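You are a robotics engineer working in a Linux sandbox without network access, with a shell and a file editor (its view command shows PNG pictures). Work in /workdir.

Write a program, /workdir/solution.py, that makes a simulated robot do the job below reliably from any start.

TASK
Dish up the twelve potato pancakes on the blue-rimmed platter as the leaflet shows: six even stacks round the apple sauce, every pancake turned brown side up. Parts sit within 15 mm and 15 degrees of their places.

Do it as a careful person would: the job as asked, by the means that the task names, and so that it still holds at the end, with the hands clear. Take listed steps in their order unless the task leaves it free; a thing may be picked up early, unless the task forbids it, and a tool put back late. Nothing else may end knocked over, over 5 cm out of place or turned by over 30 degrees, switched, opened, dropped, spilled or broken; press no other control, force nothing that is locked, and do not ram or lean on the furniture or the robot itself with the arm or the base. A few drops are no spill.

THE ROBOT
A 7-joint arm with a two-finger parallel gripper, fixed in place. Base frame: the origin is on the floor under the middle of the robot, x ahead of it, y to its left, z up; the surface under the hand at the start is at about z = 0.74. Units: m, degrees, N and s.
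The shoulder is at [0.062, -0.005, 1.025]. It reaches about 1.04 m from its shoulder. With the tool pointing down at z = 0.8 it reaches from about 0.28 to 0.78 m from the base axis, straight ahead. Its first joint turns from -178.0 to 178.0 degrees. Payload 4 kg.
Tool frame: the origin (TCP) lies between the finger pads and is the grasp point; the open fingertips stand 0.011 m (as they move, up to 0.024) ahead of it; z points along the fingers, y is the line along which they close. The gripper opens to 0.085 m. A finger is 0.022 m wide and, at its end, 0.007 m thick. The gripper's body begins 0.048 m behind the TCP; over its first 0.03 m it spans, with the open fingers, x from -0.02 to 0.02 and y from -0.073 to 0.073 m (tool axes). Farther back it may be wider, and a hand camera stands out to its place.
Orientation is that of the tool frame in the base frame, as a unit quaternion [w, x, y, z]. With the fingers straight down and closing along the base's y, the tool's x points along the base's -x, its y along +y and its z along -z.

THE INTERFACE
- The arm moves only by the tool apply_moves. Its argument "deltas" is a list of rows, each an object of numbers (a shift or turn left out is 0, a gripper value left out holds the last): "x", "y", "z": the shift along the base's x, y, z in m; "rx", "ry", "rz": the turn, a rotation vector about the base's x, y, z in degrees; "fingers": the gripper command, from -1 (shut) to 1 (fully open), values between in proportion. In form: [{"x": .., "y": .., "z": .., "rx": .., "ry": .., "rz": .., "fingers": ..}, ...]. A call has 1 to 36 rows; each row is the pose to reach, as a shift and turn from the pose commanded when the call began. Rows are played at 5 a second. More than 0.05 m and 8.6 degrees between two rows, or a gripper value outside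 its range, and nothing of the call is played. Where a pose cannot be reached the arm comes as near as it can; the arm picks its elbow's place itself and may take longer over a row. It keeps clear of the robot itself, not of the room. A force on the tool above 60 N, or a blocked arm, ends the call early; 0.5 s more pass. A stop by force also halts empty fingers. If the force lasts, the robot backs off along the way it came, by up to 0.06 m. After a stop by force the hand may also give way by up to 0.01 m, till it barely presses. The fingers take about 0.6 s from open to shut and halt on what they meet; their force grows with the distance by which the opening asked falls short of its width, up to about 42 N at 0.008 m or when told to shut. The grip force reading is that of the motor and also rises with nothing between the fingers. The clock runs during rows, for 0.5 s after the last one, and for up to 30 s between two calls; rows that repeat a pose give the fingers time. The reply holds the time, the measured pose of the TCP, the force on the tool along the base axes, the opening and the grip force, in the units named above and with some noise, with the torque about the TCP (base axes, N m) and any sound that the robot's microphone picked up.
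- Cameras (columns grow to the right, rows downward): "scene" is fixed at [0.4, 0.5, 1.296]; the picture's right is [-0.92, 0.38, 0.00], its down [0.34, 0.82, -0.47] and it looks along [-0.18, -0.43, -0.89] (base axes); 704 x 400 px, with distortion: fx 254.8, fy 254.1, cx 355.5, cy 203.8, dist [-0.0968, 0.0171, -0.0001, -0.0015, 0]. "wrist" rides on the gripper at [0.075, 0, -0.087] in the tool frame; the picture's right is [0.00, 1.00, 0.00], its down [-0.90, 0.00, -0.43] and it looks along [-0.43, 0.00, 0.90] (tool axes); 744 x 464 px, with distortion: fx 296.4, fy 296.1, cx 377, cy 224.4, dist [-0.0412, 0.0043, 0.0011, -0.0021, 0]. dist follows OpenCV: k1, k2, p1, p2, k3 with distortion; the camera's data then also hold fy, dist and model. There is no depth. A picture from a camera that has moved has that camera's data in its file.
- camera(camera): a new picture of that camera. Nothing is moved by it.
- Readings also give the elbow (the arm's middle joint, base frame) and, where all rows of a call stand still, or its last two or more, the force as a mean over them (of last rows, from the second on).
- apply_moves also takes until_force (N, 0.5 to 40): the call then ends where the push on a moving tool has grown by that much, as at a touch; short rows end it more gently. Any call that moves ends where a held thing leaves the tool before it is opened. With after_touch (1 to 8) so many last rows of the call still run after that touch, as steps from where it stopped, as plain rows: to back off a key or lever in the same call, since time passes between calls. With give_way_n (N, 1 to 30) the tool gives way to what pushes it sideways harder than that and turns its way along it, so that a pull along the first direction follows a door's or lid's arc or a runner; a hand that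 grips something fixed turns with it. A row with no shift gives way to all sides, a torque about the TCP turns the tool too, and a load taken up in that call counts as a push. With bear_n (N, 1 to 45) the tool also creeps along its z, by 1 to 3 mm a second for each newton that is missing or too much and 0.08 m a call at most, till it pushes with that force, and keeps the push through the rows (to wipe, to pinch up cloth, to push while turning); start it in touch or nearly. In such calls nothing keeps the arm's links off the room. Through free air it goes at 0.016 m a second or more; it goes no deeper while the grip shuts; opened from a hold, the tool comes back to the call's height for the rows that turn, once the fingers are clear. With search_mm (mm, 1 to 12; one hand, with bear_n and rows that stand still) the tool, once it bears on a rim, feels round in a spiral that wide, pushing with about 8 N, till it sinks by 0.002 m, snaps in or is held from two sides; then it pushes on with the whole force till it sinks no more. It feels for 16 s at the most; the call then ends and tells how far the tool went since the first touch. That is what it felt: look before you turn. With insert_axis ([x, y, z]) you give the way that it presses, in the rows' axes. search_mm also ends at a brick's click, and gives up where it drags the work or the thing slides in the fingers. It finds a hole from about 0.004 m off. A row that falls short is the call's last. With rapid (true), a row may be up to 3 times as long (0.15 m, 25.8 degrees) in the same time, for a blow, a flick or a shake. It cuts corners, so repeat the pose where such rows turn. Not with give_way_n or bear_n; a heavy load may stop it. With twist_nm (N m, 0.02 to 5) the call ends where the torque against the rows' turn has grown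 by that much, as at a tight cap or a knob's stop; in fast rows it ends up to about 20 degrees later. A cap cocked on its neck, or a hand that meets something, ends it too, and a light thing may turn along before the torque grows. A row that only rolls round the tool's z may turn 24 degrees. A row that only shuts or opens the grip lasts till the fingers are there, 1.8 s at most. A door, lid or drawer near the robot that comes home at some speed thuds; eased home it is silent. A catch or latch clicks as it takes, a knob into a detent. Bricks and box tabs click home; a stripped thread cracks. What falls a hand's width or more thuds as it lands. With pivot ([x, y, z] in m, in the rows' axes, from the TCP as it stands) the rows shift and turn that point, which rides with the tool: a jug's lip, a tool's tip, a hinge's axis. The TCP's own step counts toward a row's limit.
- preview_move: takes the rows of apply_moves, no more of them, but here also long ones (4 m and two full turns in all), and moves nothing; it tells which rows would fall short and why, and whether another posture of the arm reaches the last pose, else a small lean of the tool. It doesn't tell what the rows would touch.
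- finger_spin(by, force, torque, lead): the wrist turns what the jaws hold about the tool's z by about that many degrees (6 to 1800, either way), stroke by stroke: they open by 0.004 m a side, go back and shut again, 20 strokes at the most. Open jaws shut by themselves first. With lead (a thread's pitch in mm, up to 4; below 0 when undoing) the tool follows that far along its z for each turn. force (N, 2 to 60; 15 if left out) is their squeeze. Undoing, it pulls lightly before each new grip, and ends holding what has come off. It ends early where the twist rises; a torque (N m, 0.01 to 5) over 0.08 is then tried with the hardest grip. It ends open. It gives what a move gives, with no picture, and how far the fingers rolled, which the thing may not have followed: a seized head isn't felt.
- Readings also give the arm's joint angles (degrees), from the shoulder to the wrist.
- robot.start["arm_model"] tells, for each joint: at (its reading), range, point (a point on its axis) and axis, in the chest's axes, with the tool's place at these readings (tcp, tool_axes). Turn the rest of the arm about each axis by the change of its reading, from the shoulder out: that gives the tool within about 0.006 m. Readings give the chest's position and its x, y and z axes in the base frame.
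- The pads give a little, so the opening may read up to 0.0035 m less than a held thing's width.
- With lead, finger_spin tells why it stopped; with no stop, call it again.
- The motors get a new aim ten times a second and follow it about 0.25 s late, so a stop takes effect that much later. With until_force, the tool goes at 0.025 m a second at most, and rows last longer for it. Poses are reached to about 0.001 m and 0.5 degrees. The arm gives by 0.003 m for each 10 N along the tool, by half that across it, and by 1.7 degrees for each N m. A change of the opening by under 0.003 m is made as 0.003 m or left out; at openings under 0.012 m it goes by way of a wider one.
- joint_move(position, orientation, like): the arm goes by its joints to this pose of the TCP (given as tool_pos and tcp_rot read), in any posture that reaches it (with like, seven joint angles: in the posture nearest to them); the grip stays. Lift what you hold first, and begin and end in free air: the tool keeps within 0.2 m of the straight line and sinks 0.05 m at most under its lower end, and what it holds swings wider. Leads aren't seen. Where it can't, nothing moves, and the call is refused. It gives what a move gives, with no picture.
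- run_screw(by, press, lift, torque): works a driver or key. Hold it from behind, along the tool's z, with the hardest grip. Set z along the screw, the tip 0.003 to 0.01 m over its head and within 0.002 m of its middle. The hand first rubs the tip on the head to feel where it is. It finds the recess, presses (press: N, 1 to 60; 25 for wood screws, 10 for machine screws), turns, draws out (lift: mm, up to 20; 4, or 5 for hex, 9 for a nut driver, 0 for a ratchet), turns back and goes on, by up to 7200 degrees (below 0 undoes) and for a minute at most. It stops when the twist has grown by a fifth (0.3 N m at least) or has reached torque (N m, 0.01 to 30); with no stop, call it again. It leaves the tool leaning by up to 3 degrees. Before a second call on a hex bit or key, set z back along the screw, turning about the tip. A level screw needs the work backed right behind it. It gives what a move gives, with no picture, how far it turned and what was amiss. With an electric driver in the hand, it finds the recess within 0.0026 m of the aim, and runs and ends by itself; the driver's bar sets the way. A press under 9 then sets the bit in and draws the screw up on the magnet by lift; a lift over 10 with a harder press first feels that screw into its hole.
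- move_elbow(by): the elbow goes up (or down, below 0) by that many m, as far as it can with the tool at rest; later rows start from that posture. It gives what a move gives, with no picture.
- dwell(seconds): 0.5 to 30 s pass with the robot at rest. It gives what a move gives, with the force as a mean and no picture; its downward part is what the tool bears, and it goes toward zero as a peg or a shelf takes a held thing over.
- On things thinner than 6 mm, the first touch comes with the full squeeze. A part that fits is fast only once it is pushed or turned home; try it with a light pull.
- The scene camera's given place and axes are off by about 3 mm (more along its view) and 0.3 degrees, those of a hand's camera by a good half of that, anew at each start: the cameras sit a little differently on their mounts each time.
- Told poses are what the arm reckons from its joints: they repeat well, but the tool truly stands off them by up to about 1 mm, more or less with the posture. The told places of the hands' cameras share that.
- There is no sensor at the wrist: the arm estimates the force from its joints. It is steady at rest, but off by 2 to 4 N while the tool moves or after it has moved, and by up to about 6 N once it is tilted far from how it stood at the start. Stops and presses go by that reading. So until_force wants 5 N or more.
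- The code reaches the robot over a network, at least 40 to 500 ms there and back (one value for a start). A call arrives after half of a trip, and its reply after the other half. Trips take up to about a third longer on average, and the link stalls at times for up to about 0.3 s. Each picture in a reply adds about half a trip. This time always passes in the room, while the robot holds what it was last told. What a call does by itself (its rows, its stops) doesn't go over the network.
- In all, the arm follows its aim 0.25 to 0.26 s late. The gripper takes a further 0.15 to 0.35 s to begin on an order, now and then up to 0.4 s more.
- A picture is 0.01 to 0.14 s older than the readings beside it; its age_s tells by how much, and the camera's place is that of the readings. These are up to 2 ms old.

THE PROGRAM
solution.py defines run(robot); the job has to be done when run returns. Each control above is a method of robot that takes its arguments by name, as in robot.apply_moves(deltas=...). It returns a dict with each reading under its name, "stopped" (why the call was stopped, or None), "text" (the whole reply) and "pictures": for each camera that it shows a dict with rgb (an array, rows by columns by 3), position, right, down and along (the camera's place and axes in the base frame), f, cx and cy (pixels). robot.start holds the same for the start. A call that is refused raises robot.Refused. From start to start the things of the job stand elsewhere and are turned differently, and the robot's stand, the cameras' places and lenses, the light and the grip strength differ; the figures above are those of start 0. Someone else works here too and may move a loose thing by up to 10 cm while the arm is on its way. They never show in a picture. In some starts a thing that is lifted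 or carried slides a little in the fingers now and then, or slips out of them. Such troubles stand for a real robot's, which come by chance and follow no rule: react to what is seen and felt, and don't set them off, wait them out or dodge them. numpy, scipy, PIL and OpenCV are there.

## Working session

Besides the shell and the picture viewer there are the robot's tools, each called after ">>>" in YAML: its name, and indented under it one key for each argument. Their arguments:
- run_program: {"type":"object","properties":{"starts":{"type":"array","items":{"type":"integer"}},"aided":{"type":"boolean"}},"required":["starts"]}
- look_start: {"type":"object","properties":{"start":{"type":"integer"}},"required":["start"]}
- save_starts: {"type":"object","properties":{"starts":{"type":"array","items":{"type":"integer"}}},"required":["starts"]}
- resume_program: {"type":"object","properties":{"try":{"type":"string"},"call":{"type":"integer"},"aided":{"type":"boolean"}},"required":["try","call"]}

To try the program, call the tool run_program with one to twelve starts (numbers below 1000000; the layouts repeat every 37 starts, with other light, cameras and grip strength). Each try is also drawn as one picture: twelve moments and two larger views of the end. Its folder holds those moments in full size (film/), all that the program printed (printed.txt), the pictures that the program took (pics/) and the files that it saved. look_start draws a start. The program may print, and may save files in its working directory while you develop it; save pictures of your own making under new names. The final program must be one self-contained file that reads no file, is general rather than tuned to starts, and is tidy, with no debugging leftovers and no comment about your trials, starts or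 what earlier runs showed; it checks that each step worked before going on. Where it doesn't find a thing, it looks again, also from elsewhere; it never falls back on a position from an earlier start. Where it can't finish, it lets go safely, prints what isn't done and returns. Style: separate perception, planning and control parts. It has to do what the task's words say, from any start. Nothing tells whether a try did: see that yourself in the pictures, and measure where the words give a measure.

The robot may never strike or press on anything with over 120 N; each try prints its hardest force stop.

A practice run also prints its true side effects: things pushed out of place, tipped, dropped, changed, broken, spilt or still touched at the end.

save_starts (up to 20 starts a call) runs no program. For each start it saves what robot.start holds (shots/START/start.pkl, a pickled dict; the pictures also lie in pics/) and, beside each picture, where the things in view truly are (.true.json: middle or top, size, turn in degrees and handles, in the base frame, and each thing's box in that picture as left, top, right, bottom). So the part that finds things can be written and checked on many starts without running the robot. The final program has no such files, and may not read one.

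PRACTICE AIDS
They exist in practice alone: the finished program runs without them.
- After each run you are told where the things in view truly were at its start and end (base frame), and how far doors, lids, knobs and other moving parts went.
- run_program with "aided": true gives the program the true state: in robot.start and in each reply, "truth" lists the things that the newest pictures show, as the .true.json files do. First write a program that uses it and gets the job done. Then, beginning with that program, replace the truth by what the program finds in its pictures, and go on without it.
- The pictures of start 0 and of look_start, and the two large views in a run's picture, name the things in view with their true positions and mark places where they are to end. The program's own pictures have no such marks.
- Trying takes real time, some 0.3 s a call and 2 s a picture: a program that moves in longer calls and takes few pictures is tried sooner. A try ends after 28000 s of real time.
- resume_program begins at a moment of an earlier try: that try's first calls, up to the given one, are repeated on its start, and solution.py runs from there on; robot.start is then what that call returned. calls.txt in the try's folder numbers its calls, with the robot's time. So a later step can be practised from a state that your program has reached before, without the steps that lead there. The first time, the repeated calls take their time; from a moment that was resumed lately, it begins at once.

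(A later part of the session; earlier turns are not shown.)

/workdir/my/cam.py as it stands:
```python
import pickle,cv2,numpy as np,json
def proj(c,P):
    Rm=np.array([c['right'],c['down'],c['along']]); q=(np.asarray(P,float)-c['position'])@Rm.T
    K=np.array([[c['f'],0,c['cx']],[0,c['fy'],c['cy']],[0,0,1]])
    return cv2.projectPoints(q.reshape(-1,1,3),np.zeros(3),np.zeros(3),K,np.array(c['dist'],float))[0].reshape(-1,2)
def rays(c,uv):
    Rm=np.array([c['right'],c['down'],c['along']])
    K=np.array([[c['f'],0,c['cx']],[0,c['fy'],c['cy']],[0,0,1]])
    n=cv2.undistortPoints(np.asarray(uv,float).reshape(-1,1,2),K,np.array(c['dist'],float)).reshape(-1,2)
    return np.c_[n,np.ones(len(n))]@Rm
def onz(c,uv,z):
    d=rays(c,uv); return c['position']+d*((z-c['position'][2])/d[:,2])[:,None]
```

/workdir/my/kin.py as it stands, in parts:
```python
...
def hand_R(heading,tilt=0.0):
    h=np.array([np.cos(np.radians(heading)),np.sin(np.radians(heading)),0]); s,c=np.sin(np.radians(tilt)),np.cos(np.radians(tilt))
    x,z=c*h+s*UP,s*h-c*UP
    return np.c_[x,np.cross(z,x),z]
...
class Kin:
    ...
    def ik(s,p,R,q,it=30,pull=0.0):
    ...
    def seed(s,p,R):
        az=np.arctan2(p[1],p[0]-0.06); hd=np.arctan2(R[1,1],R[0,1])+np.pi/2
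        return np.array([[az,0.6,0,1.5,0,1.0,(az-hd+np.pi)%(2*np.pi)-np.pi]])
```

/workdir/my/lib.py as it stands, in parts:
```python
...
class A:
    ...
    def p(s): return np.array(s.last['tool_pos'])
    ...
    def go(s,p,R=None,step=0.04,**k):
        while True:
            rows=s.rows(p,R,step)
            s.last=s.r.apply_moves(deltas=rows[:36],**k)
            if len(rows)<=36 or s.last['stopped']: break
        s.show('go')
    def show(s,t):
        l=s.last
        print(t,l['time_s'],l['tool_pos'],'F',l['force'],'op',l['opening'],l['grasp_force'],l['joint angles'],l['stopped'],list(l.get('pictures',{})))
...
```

```bash
cd /workdir; cat > my/col.py <<'E'
import sys; sys.path.insert(0,'my')
from cam import *
np.set_printoptions(precision=2,suppress=True,linewidth=200)
for i in range(37):
    s=pickle.load(open(f'shots/{i}/start.pkl','rb')); c=s['pictures']['wrist']; im=c['rgb'].astype(float)
    T={}
    for cam in ('scene','wrist'):
        for t in json.load(open(f'shots/{i}/pics/000_{cam}.true.json'))['things']: T[(t['name'],tuple(t['centre']))]=t
    T=list(T.values())
    def px(P):
        uv=proj(c,P).round().astype(int); ok=(uv[:,0]>=0)&(uv[:,0]<744)&(uv[:,1]>=0)&(uv[:,1]<265); return im[uv[ok,1],uv[ok,0]]
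    an=np.linspace(0,6.28,200); ring=np.c_[np.cos(an),np.sin(an),0*an]
    pl=np.array([t['centre'] for t in T if t['name']=='round platter'][0])
    tab=px(np.r_[pl[:2],0.74]+0.16*ring); wh=px(pl+0.08*ring)
    P=[t for t in T if 'fried' in t['name']]
    pale=np.vstack([px(np.array(t['centre'])+[0,0,0.006]+r*ring) for t in P if t['tilt']==180 for r in (0.008,0.016)])
    br=np.vstack([px(np.array(t['centre'])+[0,0,0.006]+r*ring) for t in P if t['tilt']==0 for r in (0.008,0.016)])
    f=lambda x:np.median(x,0).astype(int) if len(x) else None
    C=np.array([t['centre'] for t in P]); D=np.linalg.norm(C[:,None,:2]-C[None,:,:2],axis=2)+np.eye(len(C))
    cup=np.array([t['centre'] for t in T if 'sauce cup' in t['name']][0])
    print(i,'tab',f(tab),'plat',f(wh),'pale',f(pale),'brown',f(br),'f %.0f'%c['f'],'minD %.3f cup %.3f plat %.3f'%(D.min(),np.linalg.norm(C-cup,axis=1).min(),np.linalg.norm(C-pl,axis=1).min()))
E
python3 my/col.py
```

```text
0 tab [112 114  88] plat [219 195 160] pale [230 192 117] brown [169 103  40] f 296 minD 0.089 cup 0.098 plat 0.154
1 tab [136 144 122] plat [242 222 196] pale [230 197 130] brown [174 108  49] f 296 minD 0.090 cup 0.107 plat 0.234
2 tab [120 122  91] plat [239 213 169] pale [206 167  97] brown [155  92  34] f 296 minD 0.089 cup 0.153 plat 0.229
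3 tab [115 119  95] plat [161 142 119] pale [218 181 113] brown [173 105  45] f 296 minD 0.090 cup 0.172 plat 0.210
4 tab [108 108  87] plat None pale [208 166 102] brown [169  98  38] f 296 minD 0.090 cup 0.126 plat 0.223
5 tab [144 150 123] plat [255 245 217] pale [254 227 146] brown [201 122  52] f 296 minD 0.089 cup 0.101 plat 0.188
6 tab [87 90 70] plat [179 159 134] pale [227 185 114] brown [149  87  32] f 296 minD 0.090 cup 0.171 plat 0.222
7 tab [102 103  80] plat [192 165 136] pale [209 169 102] brown [157  90  33] f 296 minD 0.089 cup 0.138 plat 0.228
8 tab [137 136 108] plat [255 244 208] pale [255 219 136] brown [210 118  45] f 296 minD 0.089 cup 0.112 plat 0.218
9 tab [131 131 104] plat [249 219 185] pale [241 194 121] brown [184 107  44] f 296 minD 0.089 cup 0.138 plat 0.177
10 tab [137 143 117] plat [226 203 173] pale [246 214 135] brown [186 113  48] f 296 minD 0.089 cup 0.142 plat 0.221
11 tab [103 110  86] plat [199 178 149] pale [225 190 116] brown [168 102  38] f 296 minD 0.089 cup 0.109 plat 0.230
12 tab [141 149 119] plat None pale [255 237 146] brown [215 133  55] f 296 minD 0.089 cup 0.121 plat 0.242
13 tab [123 124  91] plat [201 173 134] pale [230 187 107] brown [186 111  46] f 296 minD 0.089 cup 0.172 plat 0.225
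14 tab [108 113  90] plat [212 193 162] pale [178 150  92] brown [144  88  35] f 296 minD 0.086 cup 0.088 plat 0.208
15 tab [149 130  96] plat [251 191 147] pale [255 231 133] brown [247 133  53] f 296 minD 0.090 cup 0.143 plat 0.227
16 tab [116 121  98] plat [226 208 177] pale [210 177 111] brown [143  87  36] f 296 minD 0.089 cup 0.133 plat 0.225
17 tab [119 119  96] plat [214 186 158] pale [221 185 116] brown [184 111  52] f 296 minD 0.090 cup 0.116 plat 0.180
18 tab [135 135 110] plat [239 214 181] pale [247 217 145] brown [200 122  60] f 296 minD 0.089 cup 0.095 plat 0.210
19 tab [99 99 79] plat [177 151 127] pale [185 148  90] brown [144  83  31] f 296 minD 0.090 cup 0.123 plat 0.211
20 tab [144 144 114] plat [255 246 205] pale [254 224 137] brown [202 112  38] f 296 minD 0.090 cup 0.124 plat 0.228
21 tab [106 108  83] plat None pale [242 195 120] brown [186 110  45] f 296 minD 0.090 cup 0.133 plat 0.199
22 tab [144 149 120] plat [255 227 190] pale [254 232 142] brown [191 115  49] f 296 minD 0.089 cup 0.134 plat 0.242
23 tab [127 125  95] plat [254 219 175] pale [232 182 106] brown [169  97  38] f 296 minD 0.089 cup 0.154 plat 0.223
24 tab [136 143 117] plat [255 252 223] pale [253 227 148] brown [190 122  55] f 296 minD 0.090 cup 0.125 plat 0.159
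25 tab [121 120  94] plat [237 202 168] pale [214 170 103] brown [162  94  36] f 296 minD 0.089 cup 0.109 plat 0.230
26 tab [167 167 131] plat None pale [254 222 137] brown [223 132  52] f 296 minD 0.090 cup 0.107 plat 0.170
27 tab [116 113  89] plat [224 187 155] pale [203 159  96] brown [174 104  52] f 296 minD 0.089 cup 0.124 plat 0.224
28 tab None plat None pale [199 162 101] brown [151  87  35] f 296 minD 0.089 cup 0.111 plat 0.224
29 tab [129 138 114] plat [249 234 208] pale [240 208 134] brown [187 117  51] f 296 minD 0.090 cup 0.129 plat 0.210
30 tab [101 104  82] plat [201 176 145] pale [214 176 106] brown [167  99  34] f 296 minD 0.090 cup 0.123 plat 0.213
31 tab [124 124  98] plat [255 226 189] pale [251 202 124] brown None f 296 minD 0.090 cup 0.128 plat 0.149
32 tab [105 117  97] plat None pale [212 191 124] brown [165 109  48] f 296 minD 0.089 cup 0.143 plat 0.207
33 tab [151 152 123] plat [255 249 213] pale [255 224 140] brown None f 296 minD 0.090 cup 0.143 plat 0.223
34 tab [102 107  82] plat [199 176 143] pale [201 167 100] brown [151  89  31] f 296 minD 0.089 cup 0.104 plat 0.206
35 tab [109 108  85] plat None pale [223 179 111] brown [171 101  42] f 296 minD 0.090 cup 0.169 plat 0.216
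36 tab [109 114  90] plat [227 201 170] pale [223 185 114] brown [167 100  37] f 296 minD 0.089 cup 0.094 plat 0.235
```

```bash
cd /workdir; df -h . | tail -1; cat my/lib.py my/kin.py > solution.py; cat >> solution.py <<'E'
import zlib
def run(robot):
    a=A(robot); k=Kin(robot.start); log=[]; T={}
    def note(r):
        for t in r['truth']: T[(t['name'],tuple(np.round(t['centre'],2)))]=t
    note(robot.start)
    def pic(tag,target=None):
        r=robot.camera(camera='wrist'); note(r); c=dict(r['pictures']['wrist']); c['png']=cv2.imencode('.png',c.pop('rgb'))[1]
        log.append(dict(tag=tag,cam=c,p=a.p,R=a.R,opening=a.last['opening'],truth=r['truth'],target=target))
    def jm(p,R):
        q,e=k.ik(np.array([p]),R[None],k.seed(p,R),pull=0.5)
        a.last=robot.joint_move(position=list(map(float,p)),orientation=list(map(float,np.roll(Rot.from_matrix(R).as_quat(),1))),like=list(map(float,np.degrees(q[0])))); a.show('jm')
    pl=[np.array(t['centre']) for t in T.values() if t['name']=='round platter'][0]
    az=np.degrees(np.arctan2(pl[1],pl[0]-0.06)); h=hand_R(az)[:,0]; y=hand_R(az)[:,1]
    for i,s in enumerate((-0.2,0,0.2)):
        R=hand_R(az,22); cam=np.r_[pl[:2],1.19]-0.07*h+s*y; p=cam-R@[0.075,0,-0.087]
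        (jm if i==0 else a.go)(p,R); pic('survey')
    print(robot.preview_move(deltas=[{'z':-0.1}])['text'])
    P=[t for t in T.values() if 'fried' in t['name']]
    P=[t for i,t in enumerate(P) if all(np.linalg.norm(np.subtract(t['centre'],u['centre']))>0.02 for u in P[:i])]
    odd=[t for t in P if t['tilt'] not in (0,180) or t['centre'][2]<0.75][:3]
    pale=[t for t in P if t['tilt']==180]
    sel=odd+[pale[int(pl[0]*1000)%5]]+[t for t in T.values() if 'sauce cup' in t['name']][:1]
    sel.sort(key=lambda t:np.arctan2(t['centre'][1],t['centre'][0]))
    for t in sel:
        c=np.array(t['centre']); az=np.degrees(np.arctan2(c[1],c[0]-0.06)); h=hand_R(az)[:,0]; y=hand_R(az)[:,1]
        a.go(np.r_[a.p[:2]-0.03*h[:2],max(a.p[2],0.93)])
        for s in (-0.06,0.06):
            R=hand_R(az,30); cam=np.r_[c[:2],0.99]-0.09*h+s*y; p=cam-R@[0.075,0,-0.087]
            a.go(p,R); pic('close',t)
    a.go(np.r_[pl[:2],0.95],hand_R(np.degrees(np.arctan2(pl[1],pl[0]))+70,0))
    a.last=robot.move_elbow(by=-0.05); a.show('elbow down'); print(a.last['elbow'])
    a.last=robot.move_elbow(by=0.3); a.show('elbow up'); print(a.last['text'])
    pickle.dump(dict(log=log,all=list(T.values())),open('data.pkl','wb'))
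E
```

```text
/dev/vda        252G  1.6G   80G   2% /
```

>>> run_program:
  starts: [0,5,12,14,15,19,22,26,31,32]
  aided: true

```text
start 0: the program ran to its end; ended at 51 s after 35 calls; force stops 0; side effects: none; picture: runs/007_start0/film.png
truly, at the start (base frame, m): round platter middle [0.501, 0.201, 0.748], turned -47.0 degrees; apple sauce cup middle [0.714, 0.253, 0.76], turned -38.0 degrees; fried potato pancake middle [0.197, 0.349, 0.764], turned -39.0 degrees; fried potato pancake middle [0.266, 0.292, 0.764], turned 8.0 degrees; fried potato pancake middle [0.253, 0.418, 0.764], turned 55.0 degrees; fried potato pancake middle [0.323, 0.362, 0.764], turned 102.0 degrees; fried potato pancake middle [0.28, 0.546, 0.758], turned 100.0 degrees; fried potato pancake middle [0.38, 0.432, 0.764], turned -164.0 degrees; fried potato pancake middle [0.579, -0.01, 0.764], turned -124.0 degrees; fried potato pancake middle [0.669, -0.102, 0.764], turned 72.0 degrees; fried potato pancake middle [0.635, 0.127, 0.763], turned 56.0 degrees; fried potato pancake middle [0.706, -0.011, 0.764], turned 17.0 degrees; fried potato pancake middle [0.742, 0.159, 0.76], turned 62.0 degrees; fried potato pancake middle [0.813, -0.064, 0.746], turned -36.0 degrees; draining rack middle [0.675, 0.021, 0.749], turned -46.0 degrees
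truly, at the end (base frame, m): round platter middle [0.501, 0.201, 0.748], turned -47.0 degrees; apple sauce cup middle [0.714, 0.253, 0.76], turned -38.0 degrees; fried potato pancake middle [0.197, 0.349, 0.764], turned -39.0 degrees; fried potato pancake middle [0.266, 0.292, 0.764], turned 8.0 degrees; fried potato pancake middle [0.253, 0.418, 0.764], turned 55.0 degrees; fried potato pancake middle [0.323, 0.362, 0.764], turned 102.0 degrees; fried potato pancake middle [0.28, 0.546, 0.758], turned 100.0 degrees; fried potato pancake middle [0.38, 0.432, 0.764], turned -164.0 degrees; fried potato pancake middle [0.579, -0.01, 0.764], turned -124.0 degrees; fried potato pancake middle [0.669, -0.102, 0.764], turned 72.0 degrees; fried potato pancake middle [0.635, 0.127, 0.763], turned 56.0 degrees; fried potato pancake middle [0.706, -0.011, 0.764], turned 17.0 degrees; fried potato pancake middle [0.742, 0.159, 0.76], turned 62.0 degrees; fried potato pancake middle [0.813, -0.064, 0.746], turned -36.0 degrees; draining rack middle [0.288, 0.39, 0.749], turned -39.0 degrees; draining rack middle [0.675, 0.021, 0.749], turned -46.0 degrees
0.5123, 0.162, 0.8765] F [0.4, 0.7, -1.5] op 0.0851 0.1 [35.2, 23.0, 16.0, 126.3, -40.9, 2.3, 31.0] None []
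go 19.1 [0.5399, 0.044, 0.878] F [-0.6, -1.2, -1.0] op 0.0851 0.0 [-7.0, 23.4, -10.7, 125.1, -32.0, 2.6, 42.6] None []
go 20.9 [0.5097, 0.0377, 0.9296] F [-0.3, 0.9, -1.9] op 0.0851 0.1 [3.6, 12.6, 3.9, 126.6, -33.5, 13.3, 43.5] None []
go 23.5 [0.6209, 0.1913, 0.8775] F [-0.6, -0.7, -0.9] op 0.0851 0.2 [34.3, 33.5, 19.7, 105.4, -28.5, 14.3, 18.0] None []
go 25.4 [0.6461, 0.0761, 0.8767] F [0.7, 1.0, -0.5] op 0.0851 0.1 [7.6, 32.7, 3.7, 105.5, -28.2, 13.6, 34.3] None []
go 27.7 [0.6188, 0.0651, 0.9299] F [-0.3, 0.7, -0.5] op 0.0851 0.0 [10.0, 24.5, 8.2, 107.5, -25.1, 20.1, 31.5] None []
go 29.8 [0.5878, 0.2696, 0.8768] F [-0.2, 0.6, -1.8] op 0.0851 0.0 [40.2, 33.3, 16.4, 105.3, -22.0, 13.7, 12.1] None []
go 31.8 [0.6325, 0.156, 0.8776] F [-0.8, -0.4, -2.9] op 0.0851 0.1 [15.3, 32.8, 3.3, 104.8, -25.0, 14.1, 31.1] None []
go 33.3 [0.6197, 0.1285, 0.9295] F [-0.8, 1.5, -1.8] op 0.0851 0.1 [13.6, 25.8, 5.3, 105.1, -22.9, 21.2, 31.1] None []
go 38.2 [0.1516, 0.3421, 0.8779] F [-0.6, 0.2, -2.2] op 0.0851 0.1 [25.5, 40.6, -84.2, 144.7, -83.5, -55.5, 66.0] None []
go 39.8 [0.1796, 0.3316, 0.8787] F [-1.8, 0.7, 0.7] op 0.0851 0.0 [16.4, 41.3, -86.1, 144.9, -83.2, -52.9, 73.1] None []
go 41.5 [0.1682, 0.3035, 0.9301] F [0.8, 0.0, -0.7] op 0.0851 0.1 [0.0, 34.4, -105.7, 143.5, -101.5, -50.9, 86.8] None []
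go 44.0 [0.1832, 0.4654, 0.8778] F [-1.4, 1.6, -0.4] op 0.0851 0.1 [30.8, 48.1, -74.5, 124.0, -85.3, -52.9, 87.5] None []
go 45.7 [0.2934, 0.4198, 0.8776] F [-0.7, 0.4, 0.0] op 0.0851 0.0 [9.1, 49.7, -76.3, 124.1, -86.7, -44.5, 107.1] None []
go 49.2 [0.4665, 0.237, 0.9372] F [0.5, -0.8, -0.1] op 0.0851 0.0 [-4.9, 84.3, -123.0, 93.4, -97.7, -117.6, 175.7] None []
elbow down 50.2 [0.4665, 0.2372, 0.9376] F [0.5, -0.8, 0.0] op 0.0851 0.1 [-4.9, 84.1, -122.9, 93.5, -97.7, -117.5, 175.7] None []
[0.4751, -0.0511, 1.0729]
elbow up 51.3 [0.4665, 0.2372, 0.9375] F [0.3, -0.8, 0.2] op 0.0851 0.0 [-4.9, 84.2, -122.9, 93.5, -97.7, -117.5, 175.7] None []
time_s: 51.3
tool_pos: [0.4665, 0.2372, 0.9375]
tcp_rot: [-0.024, 0.72, 0.693, 0.035]
force: [0.3, -0.8, 0.2]
torque: [-0.04, 0.21, 0.1]
opening: 0.0851
grasp_force: 0.0
joint angles: [-4.9, 84.2, -122.9, 93.5, -97.7, -117.5, 175.7]
elbow: [0.4751, -0.0511, 1.0729]
out of reach, approached as far as the arm can: row 1
chest position: [-0.0, 0.0001, 1.0248]
chest axes: [[1.0, 0.0, 0.0], [0.0, 1.0, 0.0], [0.0, 0.0, 1.0]]

start 5: the program ran to its end; ended at 46 s after 35 calls; force stops 0; side effects: none; picture: runs/007_start5/film.png
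truly, at the start (base frame, m): round platter middle [0.462, -0.051, 0.748], turned -95.0 degrees; apple sauce cup middle [0.633, -0.2, 0.76], turned -87.0 degrees; fried potato pancake middle [0.361, 0.307, 0.764], turned 105.0 degrees; fried potato pancake middle [0.408, 0.195, 0.764], turned -40.0 degrees; fried potato pancake middle [0.492, 0.29, 0.764], turned 7.0 degrees; fried potato pancake middle [0.497, 0.2, 0.764], turned 54.0 degrees; fried potato pancake middle [0.575, 0.354, 0.758], turned 16.0 degrees; fried potato pancake middle [0.587, 0.205, 0.764], turned 148.0 degrees; fried potato pancake middle [0.355, -0.285, 0.764], turned -168.0 degrees; fried potato pancake middle [0.532, -0.473, 0.746], turned -161.0 degrees; fried potato pancake middle [0.445, -0.285, 0.764], turned -74.0 degrees; fried potato pancake middle [0.445, -0.375, 0.764], turned -27.0 degrees; fried potato pancake middle [0.535, -0.224, 0.757], turned -144.0 degrees; fried potato pancake middle [0.538, -0.356, 0.764], turned -112.0 degrees; draining rack middle [0.495, 0.245, 0.749], turned -87.0 degrees; draining rack middle [0.445, -0.33, 0.749], turned -90.0 degrees
truly, at the end (base frame, m): round platter middle [0.462, -0.051, 0.748], turned -95.0 degrees; apple sauce cup middle [0.633, -0.2, 0.76], turned -87.0 degrees; fried potato pancake middle [0.361, 0.307, 0.764], turned 105.0 degrees; fried potato pancake middle [0.408, 0.195, 0.764], turned -40.0 degrees; fried potato pancake middle [0.492, 0.29, 0.764], turned 7.0 degrees; fried potato pancake middle [0.497, 0.2, 0.764], turned 54.0 degrees; fried potato pancake middle [0.575, 0.354, 0.758], turned 16.0 degrees; fried potato pancake middle [0.587, 0.205, 0.764], turned 148.0 degrees; fried potato pancake middle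 [0.355, -0.285, 0.764], turned -168.0 degrees; fried potato pancake middle [0.532, -0.473, 0.746], turned -161.0 degrees; fried potato pancake middle [0.445, -0.285, 0.764], turned -74.0 degrees; fried potato pancake middle [0.445, -0.375, 0.764], turned -27.0 degrees; fried potato pancake middle [0.535, -0.224, 0.757], turned -144.0 degrees; fried potato pancake middle [0.538, -0.356, 0.764], turned -112.0 degrees; draining rack middle [0.495, 0.245, 0.749], turned -87.0 degrees; draining rack middle [0.445, -0.33, 0.749], turned -90.0 degrees
 [121.9, -31.9, 154.9, 112.1, 63.6, 17.0, -63.8] None []
go 16.0 [0.4113, -0.4367, 0.8771] F [0.4, 0.4, -3.3] op 0.0853 0.0 [98.1, -34.3, 144.0, 112.3, 60.7, 15.8, -44.9] None []
go 17.6 [0.3841, -0.424, 0.9303] F [2.2, 0.2, -2.0] op 0.0853 0.0 [84.6, -29.2, 128.8, 113.9, 51.0, 23.2, -34.5] None []
go 21.5 [0.4597, -0.1224, 0.8765] F [0.3, 1.0, -2.1] op 0.0853 0.1 [143.4, -18.7, 156.0, 136.8, 106.8, 13.0, -113.5] None []
go 23.6 [0.4082, -0.231, 0.878] F [0.5, 0.3, -1.1] op 0.0853 0.0 [108.7, -20.0, 145.3, 137.2, 134.9, 4.5, -118.1] None []
go 25.1 [0.3803, -0.2207, 0.9301] F [1.1, -0.4, -2.4] op 0.0853 0.1 [114.8, -5.3, 159.9, 136.6, 139.3, -12.9, -121.6] None []
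go 27.5 [0.5006, -0.138, 0.8912] F [2.4, 1.2, -2.3] op 0.0853 0.0 [155.8, -18.8, 176.6, 128.7, 167.6, -2.3, -167.8] None []
go 29.4 [0.5082, -0.22, 0.8768] F [0.1, 1.5, -2.9] op 0.0853 0.1 [137.4, -24.8, 167.8, 122.7, 156.4, -4.3, -143.2] None []
go 30.9 [0.4796, -0.231, 0.9303] F [0.8, -0.3, -2.7] op 0.0853 0.1 [133.9, -15.8, 169.5, 122.2, 156.3, -14.4, -140.9] None []
go 34.5 [0.4679, 0.0609, 0.8961] F [0.7, 0.0, -2.7] op 0.0853 0.0 [176.5, -13.3, 171.8, 136.5, 150.9, -0.2, -147.7] None []
go 36.3 [0.5045, 0.109, 0.8768] F [1.4, 1.0, -0.3] op 0.0853 0.0 [169.4, -21.8, 159.6, 130.4, 154.4, 0.3, -139.6] None []
go 37.9 [0.4796, 0.0918, 0.9303] F [1.2, 0.3, -2.0] op 0.0853 0.0 [165.5, -10.4, 160.6, 130.5, 153.3, -11.8, -137.5] None []
go 39.5 [0.472, 0.1529, 0.9169] F [0.1, -1.5, -0.1] op 0.0853 0.1 [176.3, -13.4, 160.3, 130.6, 171.7, -7.0, -161.6] None []
go 40.9 [0.4779, 0.1624, 0.9125] F [1.0, -0.7, -1.0] op 0.0853 0.1 [176.3, -15.2, 159.3, 129.2, 173.8, -7.3, -162.9] None []
go 43.4 [0.4627, -0.0275, 0.9457] F [1.6, 1.7, -0.7] op 0.0853 0.1 [164.8, -17.4, 175.3, 106.1, 175.2, -54.4, -107.1] None []
elbow down 44.4 [0.4629, -0.027, 0.9455] F [1.6, 1.6, -0.7] op 0.0853 0.0 [165.0, -17.4, 175.3, 106.1, 175.3, -54.4, -107.3] None []
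[0.186, -0.015, 1.426]
elbow up 45.5 [0.4629, -0.027, 0.9455] F [1.6, 1.6, -0.7] op 0.0853 0.1 [165.0, -17.4, 175.3, 106.1, 175.3, -54.4, -107.3] None []
time_s: 45.5
tool_pos: [0.4629, -0.027, 0.9455]
tcp_rot: [-0.022, 0.867, 0.496, 0.045]
force: [1.6, 1.6, -0.7]
torque: [-0.24, 0.17, 0.06]
opening: 0.0853
grasp_force: 0.1
joint angles: [165.0, -17.4, 175.3, 106.1, 175.3, -54.4, -107.3]
elbow: [0.186, -0.015, 1.426]
out of reach, approached as far as the arm can: row 1
chest position: [-0.0, 0.0, 1.0249]
chest axes: [[1.0, 0.0, 0.0], [0.0, 1.0, 0.0], [0.0, 0.0, 1.0]]

start 12: the program ran to its end; ended at 32 s after 25 calls; force stops 0; side effects: none; picture: runs/007_start12/film.png
truly, at the start (base frame, m): round platter middle [0.402, 0.411, 0.748], turned -49.0 degrees; apple sauce cup middle [0.592, 0.422, 0.76], turned -38.0 degrees; fried potato pancake middle [0.097, 0.587, 0.764], turned -50.0 degrees; fried potato pancake middle [0.155, 0.518, 0.764], turned -3.0 degrees; fried potato pancake middle [0.165, 0.645, 0.764], turned 44.0 degrees; fried potato pancake middle [0.224, 0.577, 0.764], turned 91.0 degrees; fried potato pancake middle [0.22, 0.746, 0.764], turned 39.0 degrees; fried potato pancake middle [0.292, 0.635, 0.764], turned -175.0 degrees; fried potato pancake middle [0.516, 0.184, 0.764], turned -123.0 degrees; fried potato pancake middle [0.58, 0.121, 0.764], turned -76.0 degrees; fried potato pancake middle [0.58, 0.248, 0.764], turned -29.0 degrees; fried potato pancake middle [0.643, 0.185, 0.764], turned 18.0 degrees; fried potato pancake middle [0.643, 0.312, 0.764], turned 65.0 degrees; fried potato pancake middle [0.653, 0.064, 0.746], turned -44.0 degrees; draining rack middle [0.194, 0.611, 0.749], turned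 -50.0 degrees
truly, at the end (base frame, m): round platter middle [0.402, 0.411, 0.748], turned -49.0 degrees; apple sauce cup middle [0.592, 0.422, 0.76], turned -38.0 degrees; fried potato pancake middle [0.097, 0.587, 0.764], turned -50.0 degrees; fried potato pancake middle [0.155, 0.518, 0.764], turned -3.0 degrees; fried potato pancake middle [0.165, 0.645, 0.764], turned 44.0 degrees; fried potato pancake middle [0.224, 0.577, 0.764], turned 91.0 degrees; fried potato pancake middle [0.22, 0.746, 0.764], turned 39.0 degrees; fried potato pancake middle [0.292, 0.635, 0.764], turned -175.0 degrees; fried potato pancake middle [0.516, 0.184, 0.764], turned -123.0 degrees; fried potato pancake middle [0.58, 0.121, 0.764], turned -76.0 degrees; fried potato pancake middle [0.58, 0.248, 0.764], turned -29.0 degrees; fried potato pancake middle [0.643, 0.185, 0.764], turned 18.0 degrees; fried potato pancake middle [0.643, 0.312, 0.764], turned 65.0 degrees; fried potato pancake middle [0.653, 0.064, 0.746], turned -44.0 degrees; draining rack middle [0.611, 0.216, 0.749], turned -45.0 degrees; draining rack middle [0.194, 0.611, 0.749], turned -50.0 degrees
jm 7.3 [0.1797, 0.4567, 1.0818] F [-0.8, -2.0, 0.4] op 0.085 0.0 [84.2, 8.8, 1.7, 94.5, 13.4, 58.6, -37.2] None []
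go 9.3 [0.3342, 0.3284, 1.0803] F [0.5, -1.7, 1.6] op 0.085 0.1 [62.6, 0.8, 13.1, 103.5, -0.7, 53.9, 0.8] None []
go 10.9 [0.4877, 0.2014, 1.0818] F [1.0, -2.4, 2.0] op 0.085 0.1 [39.6, 8.9, 26.5, 95.2, -19.7, 60.1, 43.8] None []
every row is in reach
go 11.9 [0.4568, 0.1982, 1.0812] F [0.7, -1.2, 1.0] op 0.085 0.0 [41.6, 4.3, 25.4, 100.2, -16.6, 58.0, 40.3] None []
go 13.6 [0.5354, 0.1119, 0.8774] F [-0.4, -1.3, 1.1] op 0.085 0.1 [29.4, 23.7, 17.1, 124.6, -36.0, 3.9, 26.3] None []
go 15.1 [0.5492, -0.0078, 0.8773] F [0.4, -3.6, 1.7] op 0.085 0.1 [-11.0, 24.0, -8.5, 123.6, -29.8, 3.7, 39.5] None []
go 16.1 [0.5252, -0.0266, 0.9298] F [-0.6, -2.0, 1.2] op 0.085 0.1 [-8.3, 14.4, 0.0, 123.7, -30.1, 14.6, 41.7] None []
go 18.9 [0.4674, 0.4005, 0.8765] F [0.2, -2.4, 1.5] op 0.085 0.1 [57.3, 31.2, 15.1, 109.3, -18.9, 11.3, 9.7] None []
go 20.3 [0.5418, 0.3059, 0.8785] F [-1.0, -2.4, 1.3] op 0.085 0.0 [28.9, 30.7, -1.4, 109.4, -20.3, 10.8, 27.3] None []
go 21.6 [0.5321, 0.2767, 0.9302] F [0.6, -1.5, 1.5] op 0.085 0.1 [27.0, 22.9, -0.1, 110.2, -18.7, 18.0, 27.4] None []
go 24.3 [0.1973, 0.5514, 0.8764] F [0.4, -3.0, 0.2] op 0.085 0.0 [86.6, 30.8, 12.0, 110.1, -11.9, 10.1, 3.3] None []
go 25.8 [0.3105, 0.5095, 0.8774] F [0.0, -2.2, 0.0] op 0.085 0.1 [58.5, 30.6, -3.8, 109.8, -14.8, 10.3, 22.7] None []
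go 28.1 [0.4021, 0.4103, 0.9504] F [-1.3, 0.3, 1.0] op 0.085 0.1 [44.5, 35.3, -9.9, 75.6, 6.2, 69.5, 61.0] None []
elbow down 30.4 [0.4018, 0.4108, 0.9503] F [0.0, 0.1, -0.1] op 0.085 0.0 [22.7, 46.2, -56.2, 74.6, 37.9, 78.2, 37.9] None []
[0.34, 0.1082, 1.3201]
elbow up 32.5 [0.4019, 0.4108, 0.9504] F [0.1, 0.0, -0.5] op 0.085 0.1 [40.4, 36.2, -17.4, 75.4, 11.0, 70.0, 57.2] None []
time_s: 32.5
tool_pos: [0.4019, 0.4108, 0.9504]
tcp_rot: [0.001, 0.533, 0.846, 0.0]
force: [0.1, 0.0, -0.5]
torque: [0.07, 0.07, 0.11]
opening: 0.085
grasp_force: 0.1
joint angles: [40.4, 36.2, -17.4, 75.4, 11.0, 70.0, 57.2]
elbow: [0.2509, 0.1561, 1.3662]
out of reach, approached as far as the arm can: row 1
chest position: [-0.0001, 0.0001, 1.0248]
chest axes: [[1.0, 0.0, 0.0], [0.0, 1.0, 0.0], [0.0, 0.0, 1.0]]

start 14: the program ran to its end; ended at 52 s after 35 calls; force stops 0; side effects: none; picture: runs/007_start14/film.png
truly, at the start (base frame, m): round platter middle [0.5, 0.368, 0.748], turned -47.0 degrees; apple sauce cup middle [0.733, 0.377, 0.76], turned -42.0 degrees; fried potato pancake middle [0.118, 0.518, 0.756], turned -13.0 degrees; fried potato pancake middle [0.278, 0.486, 0.764], turned 14.0 degrees; fried potato pancake middle [0.251, 0.61, 0.764], turned 61.0 degrees; fried potato pancake middle [0.327, 0.561, 0.764], turned 108.0 degrees; fried potato pancake middle [0.273, 0.693, 0.764], turned 74.0 degrees; fried potato pancake middle [0.376, 0.637, 0.764], turned -158.0 degrees; fried potato pancake middle [0.594, 0.12, 0.764], turned -123.0 degrees; fried potato pancake middle [0.727, -0.014, 0.746], turned 76.0 degrees; fried potato pancake middle [0.637, 0.203, 0.764], turned 140.0 degrees; fried potato pancake middle [0.721, 0.12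, 0.764], turned 18.0 degrees; fried potato pancake middle [0.695, 0.298, 0.76], turned 142.0 degrees; fried potato pancake middle [0.846, 0.135, 0.746], turned -64.0 degrees; draining rack middle [0.689, 0.152, 0.749], turned -45.0 degrees; draining rack middle [0.289, 0.586, 0.749], turned -33.0 degrees
truly, at the end (base frame, m): round platter middle [0.5, 0.368, 0.748], turned -47.0 degrees; apple sauce cup middle [0.733, 0.377, 0.76], turned -42.0 degrees; fried potato pancake middle [0.118, 0.518, 0.756], turned -13.0 degrees; fried potato pancake middle [0.278, 0.486, 0.764], turned 14.0 degrees; fried potato pancake middle [0.251, 0.61, 0.764], turned 61.0 degrees; fried potato pancake middle [0.327, 0.561, 0.764], turned 108.0 degrees; fried potato pancake middle [0.273, 0.693, 0.764], turned 74.0 degrees; fried potato pancake middle [0.376, 0.637, 0.764], turned -158.0 degrees; fried potato pancake middle [0.594, 0.12, 0.764], turned -123.0 degrees; fried potato pancake middle [0.727, -0.014, 0.746], turned 76.0 degrees; fried potato pancake middle [0.637, 0.203, 0.764], turned 140.0 degrees; fried potato pancake middle [0.721, 0.12, 0.764], turned 18.0 degrees; fried potato pancake middle [0.695, 0.298, 0.76], turned 142.0 degrees; fried potato pancake middle [0.846, 0.135, 0.746], turned -64.0 degrees; draining rack middle [0.689, 0.152, 0.749], turned -45.0 degrees; draining rack middle [0.289, 0.586, 0.749], turned -33.0 degrees
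 -16.1, 58.7, 37.3] None []
go 18.2 [0.6158, 0.0488, 0.8772] F [-1.3, -2.2, -0.4] op 0.0851 0.0 [19.4, 30.0, 17.2, 112.1, -27.5, 10.2, 17.8] None []
go 19.7 [0.6145, -0.0725, 0.8778] F [-1.7, -2.2, -0.5] op 0.0851 0.1 [-9.6, 29.6, 0.5, 111.4, -25.8, 10.4, 32.7] None []
go 20.9 [0.5871, -0.0842, 0.9298] F [-2.5, 0.8, 0.0] op 0.0851 0.1 [-7.5, 21.5, 6.4, 112.5, -26.1, 18.4, 34.2] None []
go 23.4 [0.569, 0.3047, 0.8765] F [-0.8, -1.6, -0.4] op 0.0851 0.0 [44.0, 33.4, 15.8, 105.3, -18.8, 13.2, 9.3] None []
go 24.9 [0.6193, 0.1965, 0.8785] F [-0.8, -0.5, -0.3] op 0.0851 0.1 [16.4, 32.7, -0.5, 105.2, -20.2, 12.8, 27.0] None []
go 26.1 [0.5928, 0.1812, 0.9292] F [-1.9, -1.1, -0.2] op 0.0851 0.0 [17.1, 24.6, 1.7, 107.6, -18.6, 18.8, 25.6] None []
go 28.5 [0.6074, 0.3742, 0.8767] F [-2.5, -1.1, 0.6] op 0.0851 0.0 [45.1, 40.2, 15.0, 90.6, -16.8, 21.1, 7.4] None []
go 29.9 [0.6654, 0.27, 0.8776] F [-1.2, -1.0, -0.8] op 0.0851 0.1 [24.7, 39.6, 3.9, 90.7, -17.4, 20.7, 21.5] None []
go 31.7 [0.6518, 0.2439, 0.9296] F [-1.0, -1.3, -0.5] op 0.0851 0.0 [22.6, 32.9, 4.1, 92.1, -16.2, 26.1, 22.2] None []
go 34.8 [0.1779, 0.4084, 0.8771] F [-2.2, -0.7, -0.6] op 0.0851 0.0 [91.3, 18.1, 16.0, 135.5, -21.7, -2.7, 10.4] None []
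go 36.5 [0.287, 0.3604, 0.8782] F [-2.2, 0.5, -0.3] op 0.0851 0.0 [38.2, 19.2, -17.9, 134.4, 11.9, -2.3, 0.5] None []
go 37.6 [0.284, 0.3307, 0.9293] F [-2.1, 2.0, 0.1] op 0.0851 0.1 [10.4, 10.9, -43.8, 133.3, 2.7, 9.4, 11.7] None []
go 42.2 [0.045, 0.4139, 0.8767] F [0.4, 0.1, 0.9] op 0.0851 0.1 [51.4, 31.4, -61.9, 135.2, 96.9, 36.9, -106.0] None []
go 43.7 [0.1659, 0.4009, 0.8775] F [-2.4, -1.1, 0.2] op 0.0851 0.1 [25.5, 29.4, -58.5, 135.0, 99.1, 19.6, -84.4] None []
go 47.2 [0.4995, 0.3673, 0.9494] F [-0.5, -0.7, -1.1] op 0.0851 0.1 [12.5, 58.2, -73.4, 64.5, 54.6, 90.5, 34.1] None []
elbow down 48.5 [0.4999, 0.3677, 0.9502] F [-0.6, -0.5, 0.9] op 0.0851 0.2 [11.6, 66.6, -90.4, 64.5, 68.9, 100.2, 28.3] None []
[0.438, 0.066, 1.1982]
elbow up 51.7 [0.5, 0.3677, 0.9502] F [0.8, -3.5, -1.1] op 0.0851 0.1 [31.0, 41.5, -18.0, 65.5, 12.4, 74.6, 58.4] None []
time_s: 51.7
tool_pos: [0.5, 0.3677, 0.9502]
tcp_rot: [0.001, 0.599, 0.801, 0.0]
force: [0.8, -3.5, -1.1]
torque: [0.36, 0.31, 0.07]
opening: 0.0851
grasp_force: 0.1
joint angles: [31.0, 41.5, -18.0, 65.5, 12.4, 74.6, 58.4]
elbow: [0.3009, 0.138, 1.3409]
out of reach, approached as far as the arm can: row 1
chest position: [0.0, -0.0, 1.0248]
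chest axes: [[1.0, 0.0, 0.0], [0.0, 1.0, 0.0], [0.0, 0.0, 1.0]]

start 15: the program ran to its end; ended at 37 s after 25 calls; force stops 0; side effects: none; picture: runs/007_start15/film.png
truly, at the start (base frame, m): round platter middle [0.496, 0.278, 0.748], turned -52.0 degrees; apple sauce cup middle [0.718, 0.315, 0.76], turned -45.0 degrees; fried potato pancake middle [0.16, 0.457, 0.764], turned -52.0 degrees; fried potato pancake middle [0.215, 0.386, 0.764], turned -5.0 degrees; fried potato pancake middle [0.231, 0.512, 0.764], turned 42.0 degrees; fried potato pancake middle [0.286, 0.441, 0.764], turned 89.0 degrees; fried potato pancake middle [0.302, 0.567, 0.764], turned 136.0 degrees; fried potato pancake middle [0.357, 0.496, 0.764], turned -177.0 degrees; fried potato pancake middle [0.582, 0.045, 0.764], turned -123.0 degrees; fried potato pancake middle [0.804, 0.137, 0.764], turned -22.0 degrees; fried potato pancake middle [0.646, 0.109, 0.764], turned -29.0 degrees; fried potato pancake middle [0.709, 0.045, 0.764], turned 18.0 degrees; fried potato pancake middle [0.71, 0.172, 0.764], turned 65.0 degrees; fried potato pancake middle [0.877, 0.085, 0.746], turned -52.0 degrees; draining rack middle [0.258, 0.476, 0.749], turned -52.0 degrees
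truly, at the end (base frame, m): round platter middle [0.496, 0.278, 0.748], turned -52.0 degrees; apple sauce cup middle [0.718, 0.315, 0.76], turned -45.0 degrees; fried potato pancake middle [0.16, 0.457, 0.764], turned -52.0 degrees; fried potato pancake middle [0.215, 0.386, 0.764], turned -5.0 degrees; fried potato pancake middle [0.231, 0.512, 0.764], turned 42.0 degrees; fried potato pancake middle [0.286, 0.441, 0.764], turned 89.0 degrees; fried potato pancake middle [0.302, 0.567, 0.764], turned 136.0 degrees; fried potato pancake middle [0.357, 0.496, 0.764], turned -177.0 degrees; fried potato pancake middle [0.582, 0.045, 0.764], turned -123.0 degrees; fried potato pancake middle [0.804, 0.137, 0.764], turned -22.0 degrees; fried potato pancake middle [0.646, 0.109, 0.764], turned -29.0 degrees; fried potato pancake middle [0.709, 0.045, 0.764], turned 18.0 degrees; fried potato pancake middle [0.71, 0.172, 0.764], turned 65.0 degrees; fried potato pancake middle [0.877, 0.085, 0.746], turned -52.0 degrees; draining rack middle [0.678, 0.077, 0.749], turned -45.0 degrees; draining rack middle [0.258, 0.476, 0.749], turned -52.0 degrees
jm 8.5 [0.2985, 0.3892, 1.081] F [-0.5, -1.1, -0.1] op 0.0852 0.1 [71.0, 6.9, 4.9, 96.8, 13.7, 58.7, -39.0] None []
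go 11.1 [0.406, 0.2208, 1.0812] F [-1.5, -2.6, -0.5] op 0.0852 0.0 [51.3, -2.0, 18.7, 106.1, 0.5, 53.9, -0.1] None []
go 13.0 [0.5132, 0.0512, 1.0814] F [-0.5, -2.3, 0.0] op 0.0852 0.0 [29.1, 7.3, 36.0, 97.5, -20.7, 60.8, 46.4] None []
every row is in reach
go 14.8 [0.4836, 0.0487, 1.0812] F [0.1, -0.2, 0.1] op 0.0852 0.1 [30.5, 2.5, 35.2, 102.0, -17.1, 59.3, 43.7] None []
go 17.3 [0.7588, 0.1326, 0.8769] F [-1.5, -0.9, -0.1] op 0.0852 0.0 [29.6, 47.9, 32.6, 79.9, -40.3, 31.7, 23.1] None []
go 18.7 [0.7735, 0.0142, 0.8774] F [-2.1, -1.5, 0.2] op 0.0852 0.2 [14.2, 46.8, 26.7, 80.1, -45.0, 32.0, 39.3] None []
go 19.9 [0.7458, 0.0008, 0.9307] F [-1.3, -0.5, 0.0] op 0.0852 0.1 [15.0, 39.8, 29.1, 83.3, -41.4, 35.6, 38.0] None []
go 22.3 [0.5923, 0.3209, 0.8758] F [-1.3, -1.0, -1.5] op 0.0852 0.1 [50.6, 37.6, 27.1, 99.7, -39.0, 19.6, 26.8] None []
go 23.8 [0.643, 0.2119, 0.8778] F [0.1, -0.4, -1.1] op 0.0852 0.2 [28.0, 35.8, 15.5, 99.8, -42.0, 19.9, 44.6] None []
go 24.9 [0.6331, 0.184, 0.9312] F [0.0, -1.1, -0.8] op 0.0852 0.0 [28.0, 29.3, 19.4, 100.1, -37.5, 26.8, 42.5] None []
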